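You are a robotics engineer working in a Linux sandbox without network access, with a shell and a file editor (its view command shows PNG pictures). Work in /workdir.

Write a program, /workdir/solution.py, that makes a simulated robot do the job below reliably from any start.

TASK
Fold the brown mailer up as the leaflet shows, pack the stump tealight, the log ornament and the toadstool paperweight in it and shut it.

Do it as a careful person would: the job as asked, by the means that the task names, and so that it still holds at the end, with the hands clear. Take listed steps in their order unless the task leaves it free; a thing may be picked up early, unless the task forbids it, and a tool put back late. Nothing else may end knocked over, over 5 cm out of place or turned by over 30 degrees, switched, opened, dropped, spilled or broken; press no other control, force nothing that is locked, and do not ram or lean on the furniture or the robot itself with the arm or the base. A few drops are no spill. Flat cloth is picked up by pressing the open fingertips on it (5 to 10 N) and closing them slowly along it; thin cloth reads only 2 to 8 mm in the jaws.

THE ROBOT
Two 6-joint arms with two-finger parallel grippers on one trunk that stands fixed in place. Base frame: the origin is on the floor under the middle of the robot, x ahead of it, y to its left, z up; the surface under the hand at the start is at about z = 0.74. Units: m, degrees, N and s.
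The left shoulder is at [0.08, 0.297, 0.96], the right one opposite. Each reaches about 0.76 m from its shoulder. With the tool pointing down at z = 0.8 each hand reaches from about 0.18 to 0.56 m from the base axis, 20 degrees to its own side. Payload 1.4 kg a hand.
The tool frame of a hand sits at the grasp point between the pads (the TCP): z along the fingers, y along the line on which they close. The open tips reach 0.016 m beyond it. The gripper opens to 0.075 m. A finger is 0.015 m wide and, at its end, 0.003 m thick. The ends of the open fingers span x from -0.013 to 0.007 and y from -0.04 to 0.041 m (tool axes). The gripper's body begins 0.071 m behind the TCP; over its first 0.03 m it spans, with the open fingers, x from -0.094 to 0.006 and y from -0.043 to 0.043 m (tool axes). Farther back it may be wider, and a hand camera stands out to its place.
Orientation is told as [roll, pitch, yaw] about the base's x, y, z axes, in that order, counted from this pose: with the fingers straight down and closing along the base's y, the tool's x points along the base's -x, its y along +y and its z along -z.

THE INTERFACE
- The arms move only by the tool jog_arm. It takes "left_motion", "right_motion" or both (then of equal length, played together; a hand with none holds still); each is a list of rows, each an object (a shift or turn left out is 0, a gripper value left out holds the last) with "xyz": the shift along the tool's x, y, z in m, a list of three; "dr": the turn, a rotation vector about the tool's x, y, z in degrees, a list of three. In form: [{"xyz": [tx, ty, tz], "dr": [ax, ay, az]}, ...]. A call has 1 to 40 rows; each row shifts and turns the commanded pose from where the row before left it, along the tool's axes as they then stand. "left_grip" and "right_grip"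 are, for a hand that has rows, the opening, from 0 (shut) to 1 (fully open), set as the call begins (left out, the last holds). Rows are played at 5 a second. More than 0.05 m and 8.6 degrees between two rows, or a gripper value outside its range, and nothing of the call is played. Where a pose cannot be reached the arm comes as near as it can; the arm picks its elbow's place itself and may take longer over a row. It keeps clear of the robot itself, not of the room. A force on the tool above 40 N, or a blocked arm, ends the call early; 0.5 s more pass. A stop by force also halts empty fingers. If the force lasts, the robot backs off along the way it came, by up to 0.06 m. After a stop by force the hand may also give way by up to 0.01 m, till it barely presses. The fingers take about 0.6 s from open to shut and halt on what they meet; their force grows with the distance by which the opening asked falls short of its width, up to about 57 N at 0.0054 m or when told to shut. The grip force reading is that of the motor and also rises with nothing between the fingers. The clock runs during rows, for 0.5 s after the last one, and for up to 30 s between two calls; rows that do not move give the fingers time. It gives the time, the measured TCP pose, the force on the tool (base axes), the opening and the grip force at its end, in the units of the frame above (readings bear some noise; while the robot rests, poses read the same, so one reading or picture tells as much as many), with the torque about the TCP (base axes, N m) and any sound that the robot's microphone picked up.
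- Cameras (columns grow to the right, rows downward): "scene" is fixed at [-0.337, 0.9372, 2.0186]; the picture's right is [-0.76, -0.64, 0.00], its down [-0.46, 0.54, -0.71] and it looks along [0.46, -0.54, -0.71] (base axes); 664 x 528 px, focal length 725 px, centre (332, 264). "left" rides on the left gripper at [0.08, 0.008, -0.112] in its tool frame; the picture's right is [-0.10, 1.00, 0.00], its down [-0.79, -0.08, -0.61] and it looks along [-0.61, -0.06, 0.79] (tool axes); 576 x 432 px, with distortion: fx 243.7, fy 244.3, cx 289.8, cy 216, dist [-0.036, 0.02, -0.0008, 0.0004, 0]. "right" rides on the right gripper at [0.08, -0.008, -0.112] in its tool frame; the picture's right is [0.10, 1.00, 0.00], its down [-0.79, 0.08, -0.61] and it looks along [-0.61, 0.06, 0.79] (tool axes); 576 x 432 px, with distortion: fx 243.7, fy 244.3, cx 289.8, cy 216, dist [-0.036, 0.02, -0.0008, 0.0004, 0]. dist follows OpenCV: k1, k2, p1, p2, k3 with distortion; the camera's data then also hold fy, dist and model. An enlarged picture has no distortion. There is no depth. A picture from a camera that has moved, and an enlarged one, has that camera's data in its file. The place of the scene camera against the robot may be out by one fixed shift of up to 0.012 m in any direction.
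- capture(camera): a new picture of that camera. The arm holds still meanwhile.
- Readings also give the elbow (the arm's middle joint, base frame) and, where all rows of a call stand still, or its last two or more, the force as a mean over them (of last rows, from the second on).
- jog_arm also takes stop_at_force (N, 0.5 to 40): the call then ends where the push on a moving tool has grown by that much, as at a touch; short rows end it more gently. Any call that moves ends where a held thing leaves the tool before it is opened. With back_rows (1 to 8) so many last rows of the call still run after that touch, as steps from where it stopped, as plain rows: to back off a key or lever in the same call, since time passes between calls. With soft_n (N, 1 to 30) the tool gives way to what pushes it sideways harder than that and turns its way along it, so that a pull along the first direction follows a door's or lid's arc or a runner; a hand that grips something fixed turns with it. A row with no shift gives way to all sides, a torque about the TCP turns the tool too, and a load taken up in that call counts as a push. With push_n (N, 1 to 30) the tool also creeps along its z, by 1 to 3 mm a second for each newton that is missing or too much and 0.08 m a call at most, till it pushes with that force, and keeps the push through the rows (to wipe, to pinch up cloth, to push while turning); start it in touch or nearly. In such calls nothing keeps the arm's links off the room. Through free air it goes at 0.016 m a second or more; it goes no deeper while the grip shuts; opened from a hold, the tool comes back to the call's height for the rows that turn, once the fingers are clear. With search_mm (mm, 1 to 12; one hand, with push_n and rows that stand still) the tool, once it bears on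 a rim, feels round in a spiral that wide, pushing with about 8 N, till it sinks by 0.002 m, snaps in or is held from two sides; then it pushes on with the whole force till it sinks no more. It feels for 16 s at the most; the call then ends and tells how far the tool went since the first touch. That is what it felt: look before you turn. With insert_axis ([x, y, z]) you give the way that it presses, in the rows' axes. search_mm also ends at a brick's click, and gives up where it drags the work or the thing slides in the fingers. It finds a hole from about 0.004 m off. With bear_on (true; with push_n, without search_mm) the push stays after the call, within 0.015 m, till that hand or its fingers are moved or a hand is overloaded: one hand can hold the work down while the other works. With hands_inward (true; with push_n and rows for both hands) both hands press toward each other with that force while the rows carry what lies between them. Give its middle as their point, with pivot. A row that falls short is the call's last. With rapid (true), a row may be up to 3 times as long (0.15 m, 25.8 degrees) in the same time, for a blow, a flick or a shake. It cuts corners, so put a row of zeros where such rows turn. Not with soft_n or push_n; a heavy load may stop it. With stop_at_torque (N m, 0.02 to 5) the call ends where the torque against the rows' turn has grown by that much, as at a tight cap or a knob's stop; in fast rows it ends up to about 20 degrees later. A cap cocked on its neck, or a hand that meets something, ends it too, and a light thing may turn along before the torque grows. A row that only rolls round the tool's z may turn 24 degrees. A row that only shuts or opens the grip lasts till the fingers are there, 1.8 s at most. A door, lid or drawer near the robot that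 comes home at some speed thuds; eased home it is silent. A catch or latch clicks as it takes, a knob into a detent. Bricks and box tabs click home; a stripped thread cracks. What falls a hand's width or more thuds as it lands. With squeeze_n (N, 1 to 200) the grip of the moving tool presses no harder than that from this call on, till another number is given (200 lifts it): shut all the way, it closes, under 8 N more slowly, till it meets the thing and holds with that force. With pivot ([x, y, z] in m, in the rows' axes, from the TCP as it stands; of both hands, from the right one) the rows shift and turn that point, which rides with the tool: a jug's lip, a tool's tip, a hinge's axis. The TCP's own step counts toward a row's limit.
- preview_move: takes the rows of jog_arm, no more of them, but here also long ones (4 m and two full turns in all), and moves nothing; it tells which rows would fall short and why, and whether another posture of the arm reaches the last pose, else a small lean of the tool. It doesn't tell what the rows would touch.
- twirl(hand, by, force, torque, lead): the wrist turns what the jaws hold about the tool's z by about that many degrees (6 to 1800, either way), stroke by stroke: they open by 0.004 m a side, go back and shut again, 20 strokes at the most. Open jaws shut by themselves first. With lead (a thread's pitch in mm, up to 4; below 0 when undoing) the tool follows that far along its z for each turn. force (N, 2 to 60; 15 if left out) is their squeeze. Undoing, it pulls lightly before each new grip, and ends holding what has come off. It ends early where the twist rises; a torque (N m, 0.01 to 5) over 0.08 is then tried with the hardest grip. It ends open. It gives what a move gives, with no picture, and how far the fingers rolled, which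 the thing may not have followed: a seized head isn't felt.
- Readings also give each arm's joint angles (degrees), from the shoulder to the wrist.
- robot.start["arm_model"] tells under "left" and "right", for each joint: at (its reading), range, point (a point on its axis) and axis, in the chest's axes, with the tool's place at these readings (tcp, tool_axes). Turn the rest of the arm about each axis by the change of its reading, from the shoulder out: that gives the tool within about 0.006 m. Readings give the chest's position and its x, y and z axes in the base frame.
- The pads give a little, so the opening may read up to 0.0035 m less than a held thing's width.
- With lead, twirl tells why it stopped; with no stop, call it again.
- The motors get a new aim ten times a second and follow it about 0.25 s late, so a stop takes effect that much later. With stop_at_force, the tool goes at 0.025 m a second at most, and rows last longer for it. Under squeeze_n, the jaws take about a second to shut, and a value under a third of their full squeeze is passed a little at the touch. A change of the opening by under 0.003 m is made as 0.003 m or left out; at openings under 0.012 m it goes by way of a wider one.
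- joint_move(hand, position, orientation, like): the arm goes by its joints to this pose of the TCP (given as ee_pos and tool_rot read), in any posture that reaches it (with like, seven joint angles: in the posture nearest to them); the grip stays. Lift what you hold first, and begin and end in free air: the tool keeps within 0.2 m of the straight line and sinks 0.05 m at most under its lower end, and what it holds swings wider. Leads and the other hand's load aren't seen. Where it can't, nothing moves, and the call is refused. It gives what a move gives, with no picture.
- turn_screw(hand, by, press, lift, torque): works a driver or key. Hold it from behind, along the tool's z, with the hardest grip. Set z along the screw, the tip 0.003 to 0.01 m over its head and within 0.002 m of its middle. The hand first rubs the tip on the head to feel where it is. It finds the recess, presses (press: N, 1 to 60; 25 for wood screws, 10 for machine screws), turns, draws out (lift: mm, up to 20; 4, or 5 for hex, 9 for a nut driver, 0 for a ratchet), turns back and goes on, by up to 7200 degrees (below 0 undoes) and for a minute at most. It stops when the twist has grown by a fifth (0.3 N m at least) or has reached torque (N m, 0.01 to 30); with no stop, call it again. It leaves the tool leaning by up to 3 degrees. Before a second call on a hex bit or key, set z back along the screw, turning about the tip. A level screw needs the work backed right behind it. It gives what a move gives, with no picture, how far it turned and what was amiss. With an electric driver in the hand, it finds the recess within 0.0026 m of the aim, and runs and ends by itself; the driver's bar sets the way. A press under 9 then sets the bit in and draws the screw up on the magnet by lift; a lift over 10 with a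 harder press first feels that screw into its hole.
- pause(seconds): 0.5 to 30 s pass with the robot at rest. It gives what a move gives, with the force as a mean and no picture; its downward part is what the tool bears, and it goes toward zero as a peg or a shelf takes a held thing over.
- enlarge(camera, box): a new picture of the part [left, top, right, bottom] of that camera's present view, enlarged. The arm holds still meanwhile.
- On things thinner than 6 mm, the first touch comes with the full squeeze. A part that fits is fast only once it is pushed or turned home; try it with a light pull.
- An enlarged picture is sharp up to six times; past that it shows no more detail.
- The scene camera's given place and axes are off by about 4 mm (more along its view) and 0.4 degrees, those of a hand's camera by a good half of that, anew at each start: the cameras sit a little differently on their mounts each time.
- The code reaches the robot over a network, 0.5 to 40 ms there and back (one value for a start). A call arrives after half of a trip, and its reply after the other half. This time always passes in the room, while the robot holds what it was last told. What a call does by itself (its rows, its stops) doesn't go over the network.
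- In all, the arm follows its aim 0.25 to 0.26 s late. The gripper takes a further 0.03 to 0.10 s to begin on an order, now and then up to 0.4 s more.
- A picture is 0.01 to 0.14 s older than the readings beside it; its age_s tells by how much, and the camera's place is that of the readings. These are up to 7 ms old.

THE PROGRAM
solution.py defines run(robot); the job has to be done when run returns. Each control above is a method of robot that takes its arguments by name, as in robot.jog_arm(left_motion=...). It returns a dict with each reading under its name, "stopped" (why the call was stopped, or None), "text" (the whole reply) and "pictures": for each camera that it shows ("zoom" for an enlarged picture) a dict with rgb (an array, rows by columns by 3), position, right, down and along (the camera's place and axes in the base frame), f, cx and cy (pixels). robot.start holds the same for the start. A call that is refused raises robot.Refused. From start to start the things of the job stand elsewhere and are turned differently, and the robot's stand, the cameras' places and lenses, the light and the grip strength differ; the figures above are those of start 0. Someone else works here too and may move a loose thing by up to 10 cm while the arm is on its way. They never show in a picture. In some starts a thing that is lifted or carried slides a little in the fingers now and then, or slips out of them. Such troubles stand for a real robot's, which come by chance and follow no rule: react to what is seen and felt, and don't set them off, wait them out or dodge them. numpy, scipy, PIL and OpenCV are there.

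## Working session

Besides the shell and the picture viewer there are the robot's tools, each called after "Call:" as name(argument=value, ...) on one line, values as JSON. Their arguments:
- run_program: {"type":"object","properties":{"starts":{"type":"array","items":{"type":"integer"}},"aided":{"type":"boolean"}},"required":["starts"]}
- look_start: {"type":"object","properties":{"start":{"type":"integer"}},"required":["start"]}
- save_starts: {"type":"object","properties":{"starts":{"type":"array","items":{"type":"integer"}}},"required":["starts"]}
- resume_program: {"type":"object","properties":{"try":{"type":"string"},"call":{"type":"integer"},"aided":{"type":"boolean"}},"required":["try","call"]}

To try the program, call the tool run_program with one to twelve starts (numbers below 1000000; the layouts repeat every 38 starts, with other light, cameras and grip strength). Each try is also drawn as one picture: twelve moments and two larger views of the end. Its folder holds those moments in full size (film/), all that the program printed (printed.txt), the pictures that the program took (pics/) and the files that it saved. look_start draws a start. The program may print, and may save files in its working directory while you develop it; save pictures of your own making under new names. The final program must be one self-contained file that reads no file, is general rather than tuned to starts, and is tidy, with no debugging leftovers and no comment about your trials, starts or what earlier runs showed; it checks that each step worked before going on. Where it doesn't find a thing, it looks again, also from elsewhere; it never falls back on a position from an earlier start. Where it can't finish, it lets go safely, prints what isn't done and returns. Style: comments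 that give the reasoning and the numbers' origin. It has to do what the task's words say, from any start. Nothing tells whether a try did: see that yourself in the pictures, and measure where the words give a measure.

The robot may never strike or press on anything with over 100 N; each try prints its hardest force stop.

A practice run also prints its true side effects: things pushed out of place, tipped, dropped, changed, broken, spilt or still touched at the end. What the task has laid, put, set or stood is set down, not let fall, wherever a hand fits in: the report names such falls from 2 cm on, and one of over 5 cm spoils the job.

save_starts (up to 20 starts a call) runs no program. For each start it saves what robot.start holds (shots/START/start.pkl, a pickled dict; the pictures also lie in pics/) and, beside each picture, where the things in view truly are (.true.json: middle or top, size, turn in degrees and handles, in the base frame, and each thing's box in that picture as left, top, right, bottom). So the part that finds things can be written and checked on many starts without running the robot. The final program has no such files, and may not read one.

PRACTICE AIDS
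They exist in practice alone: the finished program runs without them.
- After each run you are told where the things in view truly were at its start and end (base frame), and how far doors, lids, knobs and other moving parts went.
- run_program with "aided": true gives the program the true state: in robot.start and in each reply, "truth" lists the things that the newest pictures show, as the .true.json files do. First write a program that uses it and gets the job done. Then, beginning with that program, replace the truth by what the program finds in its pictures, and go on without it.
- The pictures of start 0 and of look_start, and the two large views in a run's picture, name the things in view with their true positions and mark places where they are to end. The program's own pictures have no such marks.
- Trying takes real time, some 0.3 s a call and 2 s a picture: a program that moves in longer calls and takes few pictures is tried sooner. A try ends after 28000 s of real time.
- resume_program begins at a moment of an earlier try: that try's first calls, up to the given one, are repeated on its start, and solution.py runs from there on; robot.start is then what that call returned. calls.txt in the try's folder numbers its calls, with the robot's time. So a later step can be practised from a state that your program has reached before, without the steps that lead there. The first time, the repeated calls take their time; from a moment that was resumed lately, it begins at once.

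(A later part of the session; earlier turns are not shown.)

```bash
cd /workdir && sed -n 260,500p src/g_fold.py; cat dry.py t1.py
```

```text
            spot = (sign * 54, 89.8, CARD / 2 + above) + off_wall(radius * cos(angle), 17, radius * sin(angle)) - gap * push
            turned = [np.interp(angle, (0, 45, 90, 130, 165), values) for values in attitudes]
            return self.at(hand, *spot, *np.add(turned, (0, lean, 0)), force=force * push)
        start, gap = min(self.angle(crease), 0), 20 if wall == 'back' else 38
        self.move({hand: [pose(start, 0, 75, 70, 20 * (sign > 0), gap), pose(start, 0, 60, 25, 0, gap), pose(start, 0, 42, 10, 0, gap)]},
                  grip={hand: 0})
        self.move({hand: [pose(angle, 2.5) for angle in (start, 5, 20, 40, 60, 80)]}, step=12)
        # The back wall gives way by more than the front one, as its lid pulls it outward.
        self.move({hand: [pose(angle, 2.5) for angle in (100, 120, 140, 155, 165)] + [pose(172, 4)] * (sign > 0)}, step=12)
        self.move({hand: [pose(angle) for angle in (140, 110, 80, 60)] + [pose(60, 0, 60, 60, 10, 25)]}, step=15)
        self.expect({crease: 86, wall: self.angle(wall) - 8})

    def ears(self, hand, _):
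        with self.base_held(OTHER[hand]):
            for wall in ('back', 'front'):          # the other way round, the hand would open the front ear again
                if self.angle(wall + ' ear' + END[hand]) < EAR_IN:
                    self.ear(hand, wall)

    def on_side(self, hand, outer, inner, roll, tip=TIP, force=0, gap=3, radius=40):
        """A pose under the inner wall, with the outer wall at its angle and the inner wall turned on by inner."""
        out, z = ((93.3, CARD / 2) + 59 * toward(outer) + 6.7 * toward(outer + .6 * inner)
                  + radius * toward(outer + inner) - gap * toward(outer + inner + 90))
        return self.at(hand, 0, out, z, 0, min(30, outer / 2.5), roll, tip, (0, *(force * toward(outer + inner + 90))))

    def side_angles(self, hand):
        """The outer wall's angle, and by how much the inner wall is turned on from it."""
        return self.angle('outer' + END[hand]), self.angle('top' + END[hand]) + self.angle('inner' + END[hand])

    def raise_side(self, hand, attempt):
        """Bend the inner wall up by its edge, get under it and bring the outer wall upright against the ears."""
        end, push = END[hand], 11 + attempt

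        def pad(out, z, roll=20, inward=0):
            return self.at(hand, 0, out, z, 0, 0, roll, PAD, (0, -inward, 0))
        with self.base_held(OTHER[hand]):
            if sum(self.side_angles(hand)) < 15:
                self.catch_edge(hand, 0, 216.5, push)
                arc = ((2, 1), (8, 1), (20, 1), (35, .9), (48, .7), (60, .55), (70, .45))
                self.move({hand: [pad(154 + 61 * cos(a), CARD / 2 + 60 * sin(a), 20, share * push) for a, share in arc]}, step=20)
                self.move({hand: [pad(195, 50), pad(225, 55), pad(250, 85, 30)]}, step=20)
                self.expect({'top' + end: 5, 'inner' + end: 23}, 3)
                self.measure('inner' + end, hands=[hand])
            if sum(self.side_angles(hand)) >= 15:
                self.move({hand: [self.at(hand, 0, out, z, 0, 0, 50) for out, z in ((255, 70), (245, 20), (200, 10))]},
                          grip={hand: 0}, step=20)
                arc = ((0, 25, 38), (4, 45, 27), (15, 55, 25), (30, 55, 25), (45, 55, 25), (60, 55, 25), (75, 52, 25), (92, 48, 25))
                self.move({hand: [self.on_side(hand, outer, inner, 50, force=1.5, radius=radius) for outer, inner, radius in arc]}, step=15)
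                self.move({hand: [self.on_side(hand, outer, 25, 50, radius=30) for outer in (80, 60, 45, 35)]
                           + [self.at(hand, 0, 220, 70, 0, 15, 55), self.at(hand, -20, 225, 140, 0, 15, 30)]}, step=25)
                self.expect({'outer' + end: 38})

    @contextmanager
    def front_clamped(self, hand):
        """Grip the front wall and press the box down by it. This also keeps that wall upright."""
        def grip(z, ahead=-54, out=45):
            return self.at(hand, ahead, out, z, 90, 35, 0)
        above = -54 - 40 * cos(self.angle('front'))
        self.move({hand: [self.at(hand, above, 150, 125, 70, 25, 0), grip(95, above, 60)]}, grip={hand: 40})
        self.move({hand: [grip(27, above), grip(27)]}, step=25)
        self.pinch(hand, 45, 1, 5)
        self.expect({'front': 90}, 2)
        self.clamped = hand, grip(27)
        self.brace(0, 18)
        yield
        self.brace(0, 0)
        self.move({}, grip={hand: 30}, rest=2)
        self.move({hand: [grip(95, out=60), self.at(hand, -50, 170, 140, 70, 20, 0)]})

    def brace(self, inward, down):
        hand, pose = self.clamped
        self.move({hand: [pressing(hand, pose, TIP, self.bench()[0] @ (0, -SIDE[hand] * inward, -down))]}, step=15, swing=4)

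    def straighten_back(self, hand):
        """Draw the back wall upright by its wing. While it leans, its ear's corner stands under the side wall's top."""
        def pose(ahead, out, z=108):
            return self.at(hand, ahead, out, z, 0, 20, 45)
        self.move({hand: [pose(20, 190, 135), pose(130, 175, 115), pose(130, 105)]}, grip={hand: 0})
        self.move({hand: [pose(46, 105)]}, step=15)
        self.move({hand: [pose(85, 105), pose(85, 175, 125), pose(20, 190, 135)]}, step=25)
        self.expect({'back': 87})

    def crease_top(self, hand):
        """Bend the narrow top of the side wall over with a flat finger. Left to itself the next crease
        gives first, and the tabs then never reach their slots."""
        outer, inner = self.side_angles(hand)

        def press(out, z, inward=0, down=0):
            return self.at(hand, 0, out, z, 0, 30, 55, force=(0, -inward, -down))
        self.move({hand: [self.at(hand, 0, 225, 115, 0, 15, 50), self.on_side(hand, outer, inner, 55, gap=25, radius=22),
                          self.on_side(hand, outer, inner, 55, gap=6, radius=18)]}, grip={hand: 0})
        self.move({hand: [self.on_side(hand, angle, inner + more, 55, force=force, radius=18)
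                          for angle, more, force in ((55, 3, 1), (72, 6, 2), (90, 12, 3))]}, step=15)
        for stage in ((77, 76, 4, 4), (73, 68, 5, 9), (70, 60, 4, 15), (70, 57, 3, 22)):
            self.move({hand: [press(*stage)]}, step=15)
        self.move({hand: [press(72, 68), press(100, 85), press(160, 85), self.at(hand, 0, 215, 100, 0, 15, 55)]}, step=25)

    def roll_side(self, hand):
        """Roll the inner wall down with one finger and squeeze it against the outer one. Its tabs then ride
        on the base; the hand leans so far that the bar behind its fingers can press them into their slots."""
        def astride(z, down=0):
            return self.at(hand, -39, 88, z, 0, 52, -8, BAR, (0, 0, -down))
        finger, clicks = np.array([0, -29, 17.5]), self.clicks
        self.move({hand: [self.at(hand, 0, 225, 110, 0, 15, 55), self.on_side(hand, 44, 70, 50, finger, gap=30)]}, grip={hand: 58})
        roll = ((44, 70, 50, 0), (70, 75, 42, 1), (90, 82, 28, 2), (90, 100, 10, 3), (90, 115, 0, 3), (90, 130, 0, 3), (90, 145, 0, 3))
        self.move({hand: [self.on_side(hand, outer, inner, turned, finger, force) for outer, inner, turned, force in roll]}, step=12)
        self.move({hand: [astride(73), astride(63)]}, grip={hand: 40}, step=12)
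        self.move({hand: [astride(63, 8)]}, step=12)
        self.pinch(hand, 25, 6, 25, rest=10)
        for squeeze, down in ((15, 22), (8, 28)):
            self.move({hand: [astride(62, down)]}, grip={hand: 0}, step=10, rest=2, squeeze_n=squeeze)
            if self.clicks > clicks:
                break
        self.move({hand: [astride(63, 6)]}, step=15)
        self.move({}, grip={hand: 30}, rest=2)
        self.move({hand: [astride(63, 20)]}, step=12)
        self.move({hand: [astride(66), astride(135), self.at(hand, -40, 190, 140, 30, 20, 10)]}, step=25)

    def lock_side(self, hand, _):
        end, clicks = END[hand], self.clicks
        with self.front_clamped(OTHER[hand]):
            if self.angle('back') < 85:
                self.straighten_back(hand)
            self.crease_top(hand)
            self.roll_side(hand)
        if self.clicks > clicks:
            self.expect({panel + end: 90 for panel in ('outer', 'top', 'inner', 'front ear', 'back ear')} | {'back': 88}, 2)
        else:
            self.expect({'outer' + end: 48, 'top' + end: 45, 'inner' + end: 45})

    # -------------------------------------------------------------------- the lid

    def hinge(self):
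        """(ahead, z) of the lid's crease."""
        return (54, CARD / 2) + 59 * toward(self.angle('back'))

    def wing(self, hand, _):
        """Sweep a wing round with one finger, then pinch it flat on the lid."""
        lid, finger = self.hinge()[0] + 1, np.array([0, -30.5, 16])

        def sweep(angle, gap=3, radius=36):
            return self.at(hand, lid - radius * sin(angle) + gap * cos(angle), 82.2 + radius * cos(angle) + gap * sin(angle),
                           102, 90, 68, 0, finger)

        def astride(out):
            return self.at(hand, lid - 2, out, 102, 90, 68, 0)
        with self.front_clamped(OTHER[hand]):
            self.move({hand: [self.at(hand, 20, 210, 125, 80, 50, 0), sweep(0, 22, 90), sweep(0, 22)]}, grip={hand: 58})
            for angle in (15, 45, 75, 105, 128):
                self.steer(hand, sweep(angle), finger, (-3 * cos(angle), -3 * sin(angle), 0), 5, step=14)
            self.relax(hand)
            self.move({hand: [astride(52)]}, step=10)
            self.move({}, grip={hand: 0}, rest=9, squeeze_n=15)
            self.expect({'wing' + END[hand]: 93 if 4.5 < self.opening(hand) < 9 else 45})
            self.move({}, grip={hand: 58}, rest=2)
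            self.move({hand: [astride(75), astride(150), self.at(hand, -20, 200, 135, 70, 35, 0)]}, step=20)

    @contextmanager
    def pinned(self, hand):
        """Press on the top of a side wall, where the lid does not come down."""
        def pin(z, force=None):
            return self.at(hand, 0, 91, z, 0, 20, 42, force=force)
        self.move({hand: [self.at(hand, -10, 165, 130, 0, 20, 42), pin(82)]}, grip={hand: 0})
        self.steer(hand, pin(68), TIP, (0, 0, 0), 2, step=10)
        self.move({hand: [pin(61), pin(63, (0, 0, -22))]}, step=7, swing=3)
        yield
        self.relax(hand)
        self.move({hand: [pin(66)]}, step=12)
        self.move({hand: [self.at(hand, -10, 130, 105, 0, 20, 42)]})

    def crease_tuck(self, hand):
        """Grip the tuck flap and bend it to 130 degrees. The wrist turns only so far, so the lid leans back meanwhile."""
        def grip(lid, tuck, radius=29, out=-20):
            ahead, z = self.hinge() + 105 * upright(lid) + radius * upright(lid + tuck)
            return self.at(hand, ahead, out, z, 90, 40, -(lid + tuck))

        def back(lid):      # what the lid's crease asks for
            return np.array([3.7 * cos(lid), 0, 3.7 * sin(lid)])
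        lid, tuck = self.angle('lid'), self.angle('tuck')
        self.move({hand: [self.at(hand, 30, 190, 215, 85, 50, 0), self.at(hand, self.hinge()[0], 90, 225, 90, 45, 0), grip(lid, tuck, 60)]},
                  grip={hand: 45})
        self.move({hand: [grip(lid, tuck)]}, step=15)
        self.pinch(hand, 40, 1, 5)
        self.move({hand: [pressing(hand, grip(lid, tuck), TIP, self.bench()[0] @ back(lid))
                          for lid, tuck in ((-3, 22), (-12, 52), (-25, 85), (-36, 110))]}, step=15)
        self.steer(hand, grip(-47, 131), TIP, back(-47), 4, step=12)
        self.relax(hand)
        self.move({hand: [grip(-33, 100), grip(-18, 72)]}, step=15)
        self.move({}, grip={hand: 30}, rest=2)
        self.expect({'lid': -18, 'tuck': 67})
        self.move({hand: [grip(-18, 70, 72, 10), self.at(hand, 40, 25, 220, 90, 50, -25)]}, step=25)

    def lower_lid(self, hand):
        """Push the lid over from behind, so that it comes to rest about a third shut."""
        def on_lid(lid, lever, gap=3, moment=0):
            ahead, z = self.hinge() + lever * upright(lid) + gap * upright(lid - 90)
            push = moment / lever * upright(lid + 90)
            return self.at(hand, ahead, 8, z, 90, 48, 0, HEEL, (push[0], 0, push[1]))
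        self.move({hand: [self.at(hand, 115, 20, 200, 90, 58, 0), self.at(hand, 118, 12, 135, 90, 50, 0)]}, grip={hand: 0})
        self.move({hand: [on_lid(lid, lever, 4, 300) for lid, lever in ((-20, 75), (-5, 75), (10, 75), (25, 72), (42, 68), (54, 65))]}, step=15)
        self.steer(hand, on_lid(65, 65), HEEL, np.insert(3.4 * upright(155), 1, 0), 3, step=10)
        self.relax(hand)
        self.move({hand: [on_lid(lid, 65) for lid in (55, 40, 25)] + [self.at(hand, 20, 10, 170, 90, 48, 0)]}, step=15)
        self.expect({'lid': 33})

    def tuck_in(self, hand):
        """With one finger on the lid and one on the tuck flap, fold the flap well under, turn the two
        about the lid's crease till the flap is behind the front wall, and press the lid home."""
        def astride(lid, tuck, on_tuck, on_lid, above=0):
            ridge = self.hinge() + 105 * upright(lid)
            near = ridge + on_tuck * upright(lid + tuck) + 2 * upright(lid + tuck - 90)
            far = ridge - on_lid * upright(lid) + 2.5 * upright(lid - 90)
            (ahead, z), span = (near + far) / 2, far - near
            return self.at(hand, ahead, 8, z + above, 90, 48, -np.degrees(np.arctan2(span[1], span[0])), HEEL), np.linalg.norm(span)

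        def press(lid, tilt, force=None, gap=2.5):
            ahead, z = self.hinge() + 50 * upright(lid) + gap * upright(lid - 90)
            return self.at(hand, ahead, 8, z, 90, 48, -tilt, HEEL + (0, 35, 0), force)
        self.move({hand: [astride(self.angle('lid'), 67, 42, 42, above)[0] for above in (35, 4)]}, grip={hand: 72}, step=20)
        for *stage, ahead, down in ((48, 67, 43, 41, -1, 2), (48, 85, 43, 45, 0, 2), (48, 102, 42, 50, 1, 2),
                                    (49, 118, 40, 55, 1, 2), (59, 118, 40, 55, 0, 3), (70, 118, 40, 55, 0, 3)):
            pose, opening = astride(*stage)
            self.steer(hand, pose, HEEL, (ahead, 0, -down), 2.5, reach=15, grip={hand: opening}, step=8)
        self.relax(hand)
        self.move({hand: [press(lid, tilt, (-1, 0, -down)) for lid, tilt, down in ((72, 20, 6), (75, 5, 6), (82, 0, 8), (90, 0, 12))]},
                  grip={hand: 70}, step=6, swing=6)
        self.expect({'lid': 90, 'tuck': 90}, 3)
        self.move({hand: [press(90, 0, gap=3), press(90, 0, gap=25), self.at(hand, -20, 190, 150, 60, 30, 0)]}, step=15, rest=10)

    def shut(self, _):
        with self.pinned('left'):
            if self.angle('tuck') < 50:
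                self.crease_tuck('right')
            if self.angle('lid') < 25:
                self.lower_lid('right')
            self.tuck_in('right')
"""Dry run: an exact robot; reports joint margins and clearances of every move."""
import sys,glob,builtins,json
exec(open('/workdir/col.py').read().split("if __name__")[0])
for f in sorted(glob.glob('/workdir/src/*.py'))[1:]: exec(open(f).read())
def ints(a): return '-' if a is None else '(' + ','.join('%d' % round(k) for k in a) + ')'
def panel_pieces(b):
    return {n:(np.c_[PANELS[n][3],np.zeros(len(PANELS[n][3]))]@R.T+t,1.5) for n,(R,t,_) in b.panels(b.x).items()}
class Dry(Job):
    lim=dict(joint=3,card=3,table=15,chest=20,arms=40,things=5); skip=(); cards=True
    def __init__(s,x,y,yaw,angles={},things={},edge=200,foot=700):
        s.belief=b=Belief(); b.x[:]=0; b.x[b.at['mailer']]=x,y,yaw; s.set(angles); s.things={k:np.array(v,float) for k,v in things.items()}
        s.goal={h:(np.array([300,400*SIDE[h],950.]),attitude(0)) for h in HANDS}; s.w={h:0 for h in HANDS}; s.t=0; s.n=0; s.trim={h:np.zeros(3) for h in HANDS}
        s.reply={'time':0,'stopped':None,'text':''}; s.robot=s; s.clicks=0; s.held=s.taken=None
        s.table=np.pad(rim(np.array([(edge,-540),(900,-540),(900,650),(edge,650)],float),20)[0],((0,0),(0,1)),constant_values=TABLE)
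        s.rear=np.where(abs(GRID[0,:,1])<180,foot,900.)
    def set(s,angles):
        for k,v in angles.items(): s.belief.x[s.belief.index(k)]=v
    def pose(s,h): return s.goal[h]
    def opening(s,h): return s.w[h] or 6
    def force(s,h): return np.zeros(3)
    def look(s,*a): s.t+=.1
    def measure(s,*a,**k): return []
    def note_things(s,v): return list(s.things)
    def pinch(s,h,sq,lo,hi,rest=5): s.w[h]=(lo+hi)/2; s.t+=.7+.2*rest; s.clicks+=lo==6
    def still_holding(s,n): pass
    def take(s,name,g): s.held=name; return super().take(name,g)
    def move(s,paths,step=40,swing=8,grip=None,rest=0,**o):
        s.w.update(grip or {}); rep={}; s.t+=.7+.2*rest
        def note(k,v,what):
            if k not in rep or v<rep[k][0]: rep[k]=(v,what)
        P=panel_pieces(s.belief); P={k:v for k,v in P.items() if not k.startswith(s.skip or '#')}
        T={k[:3]:(laid(SHAPES[k],v),0) for k,v in s.things.items() if k!=s.held}
        for k in range(max([len(p) for p in paths.values()],default=0)):
            legs={h:(s.goal[h],paths[h][k] if k<len(paths.get(h,())) else s.goal[h]) for h in HANDS}
            s.t+=.2*max(1,np.ceil(max(max(np.linalg.norm(b[0]-a[0])/step,np.linalg.norm(turn_vector(a[1].T@b[1]))/swing) for a,b in legs.values())-.01))
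            n=int(max(max(np.linalg.norm(b[0]-a[0])/25,np.linalg.norm(turn_vector(a[1].T@b[1]))/10) for a,b in legs.values()))+1
            for i in range(n):
                A={}
                for h,(a,b) in legs.items():
                    p,R=blend(a,b,(i+1)/n); J=joints(h,p,R); tag='%s%d'%(h[0],k)
                    if J is None: note('joint',-99,tag); continue
                    A[h]=arm_pieces(h,p,R,s.w[h])
                    if h not in paths: continue
                    m=np.minimum(J[0]-JOINT_RANGE[:,0],JOINT_RANGE[:,1]-J[0]); note('joint',m.min(),tag+' J%d'%(m.argmin()+1))
                    if s.cards: d,pa,pb=nearest(A[h],P,skip=('tip+','tip-')); note('card',d,'%s %s/%s'%(tag,pa,pb))
                    if T: d,pa,pb=nearest(A[h],T); note('things',d,'%s %s/%s'%(tag,pa,pb))
                    for nm,(v,r) in A[h].items():
                        if nm in('upper','fore'): continue
                        if not nm.startswith('tip'): note('table',v[:,2].min()-r-TABLE,tag+' '+nm)
                        note('chest',off_chest(v)-r,tag+' '+nm)
                if len(A)==2 and s.cards:
                    d,pa,pb=nearest(A['left'],A['right']); note('arms',d,'%d %s/%s'%(k,pa,pb))
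            for h in HANDS: s.goal[h]=legs[h][1]
        f=sys._getframe(1); f=f.f_back if f.f_code.co_name in('steer','brace') else f
        bad=['%s %.0f (%s)'%(k,v,w) for k,(v,w) in rep.items() if v<s.lim[k]]
        if bad: builtins.print('%s:%d'%(f.f_code.co_name,f.f_lineno),'; '.join(bad))
# commands under load lie beyond the true pose; the dry run checks the true poses
pressing=lambda hand,pose,point,force: pose
exec(open('dry.py').read())
s=Dry(400,20,float(sys.argv[1]),things={LOG:(420,380,30),STUMP:(330,330,0),TOADSTOOL:(420,-350,0)},foot=float(sys.argv[2]))
s.share_out(); s.plan_stations(); print(s.first,s.second); s.survey(); s.bring(s.first,(15,20,5))
for st in s.STEPS[1:int(sys.argv[3])]:
    print('==',st,round(s.t)); getattr(s,st)()
print(s.t)
```

```bash
cd /workdir && cat rp.py && cat t6.py | head -60
```

```text
"""Replay of saved views."""
import sys,glob,pickle,re,builtins,time,os
for f in sorted(glob.glob('/workdir/src/*.py')): exec(open(f).read())
np.set_printoptions(precision=1,suppress=True,linewidth=200)
def ints(a): return '-' if a is None else '(' + ','.join('%d' % round(k) for k in a) + ')'
def abbr(k): return k.replace('front ear', 'fe').replace('back ear', 'be').replace('outer', 'o').replace('inner', 'i').replace('top', 't').replace('wing', 'w').replace('front', 'F').replace('back', 'B')
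FULL={abbr(k):k for k in CREASES}
def short(d, lim=1.5): return ' '.join('%s%d' % (abbr(k) + ':', round(d[k])) for k in CREASES if k in d and abs(d[k]) > lim)
def load(run,n):
    d=pickle.load(open('%s/view%03d.pkl'%(run,n),'rb')); v=View.__new__(View); v.__dict__.update(d['view']); v.rgb=cv2.imdecode(v.rgb,cv2.IMREAD_UNCHANGED)
    colour=v.rgb.astype(np.float32); v.warmth=colour[...,0]-colour[...,2]; sm=cv2.GaussianBlur(colour,(0,0),1.5)+4; v.hue=np.log(sm[...,0]/sm[...,2]); v.call=n
    return v,d
def true_mailer(r):
    for t in r.get('truth', []):
        if t['name'] == 'brown mailer': return np.array([t['centre'][0] * 1000, t['centre'][1] * 1000, t['yaw'], t['tilt']])
class Re(Job):
    def __init__(s,run,n):
        s.run=run; s.n=n; v,d=load(run,n); st=pickle.loads(d['state']); s.belief=Belief(); s.belief.__dict__.update(st.pop('belief')); s.__dict__.update(st); s.reply=d['reply']; s.truth=d['angles']; s.tt=d['things']; s.shares=''; s.tm=true_mailer(d['reply'])
    def scene_box(s,*a): return None
    def look(s,camera,box=None):
        v,d=load(s.run,s.n); assert v.name==camera,(v.name,camera); s.n+=1; s.truth=d['angles']; s.tt=d['things']; return v
    def observe(s,view,*a,**k):
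        sh=super().observe(view,*a,**k); s.shares+=' %.2f'%sh; return sh
def sees(run):
    """(call, hands, doubtful names) of each measure"""
    out=[]
    for l in open(run+'/log.txt'):
        if l.startswith('SEE'):
            n=int(l.split()[1]); k=len(re.findall(r' \d\.\d\d',l.split('(')[0]))
            names=[FULL[a] for a in re.findall(r'(\S+)=-?\d+/',l)]
            out.append((n,[load(run,n+i)[0].name for i in range(1,k)],names))
    return out
def overlay(s,views,name='v/a.png',x=None,scale=1):
    ims=[]; b=s.belief; x=b.x if x is None else x
    for v in views:
        im=np.clip(v.rgb.astype(np.float32)*(200/np.percentile(v.rgb,97)),0,255).astype(np.uint8)[...,::-1].copy(); im=cv2.resize(im,None,fx=scale,fy=scale)
        o=Outline(b,v,x)
        for p in o.uv: cv2.circle(im,(int(p[0]*scale),int(p[1]*scale)),1,(0,255,0),-1)
        ims.append(im)
    h=max(i.shape[0] for i in ims); cv2.imwrite(name,np.hstack([np.pad(i,((0,h-i.shape[0]),(0,0),(0,0))) for i in ims]))
exec(open('col.py').read().split("if __name__")[0])
exec(open('rp.py').read())
S=[pickle.load(open('shots/%d/start.pkl'%k,'rb')) for k in range(38)]
P=np.array([d['pictures']['scene']['position'] for d in S])*1000
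print([ints(p) for p in P])
pics={h:S[0]['pictures'][h] for h in HANDS}
STATES={'side':((390,-35,0),{'back':80,'front':82,'back ear+':-25,'back ear-':-25,'front ear+':-15,'front ear-':-15}),
 'side2':((390,35,-180),{'back':80,'front':82,'back ear+':-25,'back ear-':-25,'front ear+':-15,'front ear-':-15}),
 'sec':((420,0,-90),{'back':62,'front':68,**{k+e:v for e in '+-' for k,v in(('back ear',86),('front ear',88),('outer',44),('top',6),('inner',25))}}),
 'flat':((400,0,-45),{})}
def view(h,p,R,w):
    p0,R0=tool_reading(S[0],h); d=dict(pics[h]); Q=R@R0.T
    d['position']=(Q@(np.array(d['position'])*1000-p0)+p)/1000
    for k in('right','down','along'): d[k]=Q@np.array(d[k])
    v=View.__new__(View); v.name=h; v.height,v.width=d['rgb'].shape[:2]; v.focal=np.array([d['f'],d['fy']]); v.centre=np.array([d['cx'],d['cy']]); v.distortion=d['dist']; v.position=d['position']*1000
    v.axes=np.stack([d['right'],d['down'],d['along']],1); v.hidden=np.zeros((v.height,v.width),np.uint8)
    for piece in fingers(w): v.hide(piece@R.T+p,v.position,v.axes,4)
    return v
def occl(pieces,pts,c):
    # share of points whose ray to c passes a piece
    hit=np.zeros(len(pts),bool); z=unit(pts.mean(0)-c); a=unit(np.cross(z,UP)); b=np.cross(z,a)
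    def pr(X): X=X-c; return np.c_[X@a,X@b]/(X@z)[:,None]
    q=pr(pts)
    for v,r in pieces.values():
        H=cv2.convexHull((pr(v)*1000).astype(np.float32)); rr=(r+8)*1000/((v.mean(0)-c)@z)
        hit|=np.array([cv2.pointPolygonTest(H,(float(x*1000),float(y*1000)),True)>-rr for x,y in q])
    return hit.mean()
for ahead,out,z,yaw,lean,roll,w in eval(sys.argv[1]):
    row=[]
    for name,(place,ang) in STATES.items():
        pts=card_points(np.array(place,float),ang); low=pts[::9]; o=np.r_[np.array(place[:2]).clip((370,-60),(470,60)),TABLE]; vis=[]; pieces={}; m=[]; el=[]; cl=[]
        for h in HANDS:
            R=attitude(-yaw*SIDE[h],lean,-roll*SIDE[h]); p=o+(ahead,out*SIDE[h],z)-R@TIP; m.append(joint_margin(h,p,R))
            if m[-1]<-50: continue
            v=view(h,p,R,w); loc=(pts-v.position)@v.axes; vis.append((v.shows(v.pixels(loc))&(loc[:,2]>20)).mean()); el.append(np.degrees(np.arcsin(unit(v.position-o)[2])))
            A=arm_pieces(h,p,R,w); pieces.update({h+k:x for k,x in A.items()}); cl.append(cKDTree(pts).query(hand_points(w)@R.T+p)[0].min()); ch=off_chest(hand_points(w)@R.T+p)
        oc=[occl(pieces,low,c) for c in P[::2]]
        row.append('%s vis%s m%d el%d cl%d ch%d occ%.2f/%.2f'%(name,ints(np.array(vis)*100),min(m),np.mean(el),min(cl),ch,np.mean(oc),np.max(oc)))
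    print((ahead,out,z,yaw,lean,roll,w),' | '.join(row))
```

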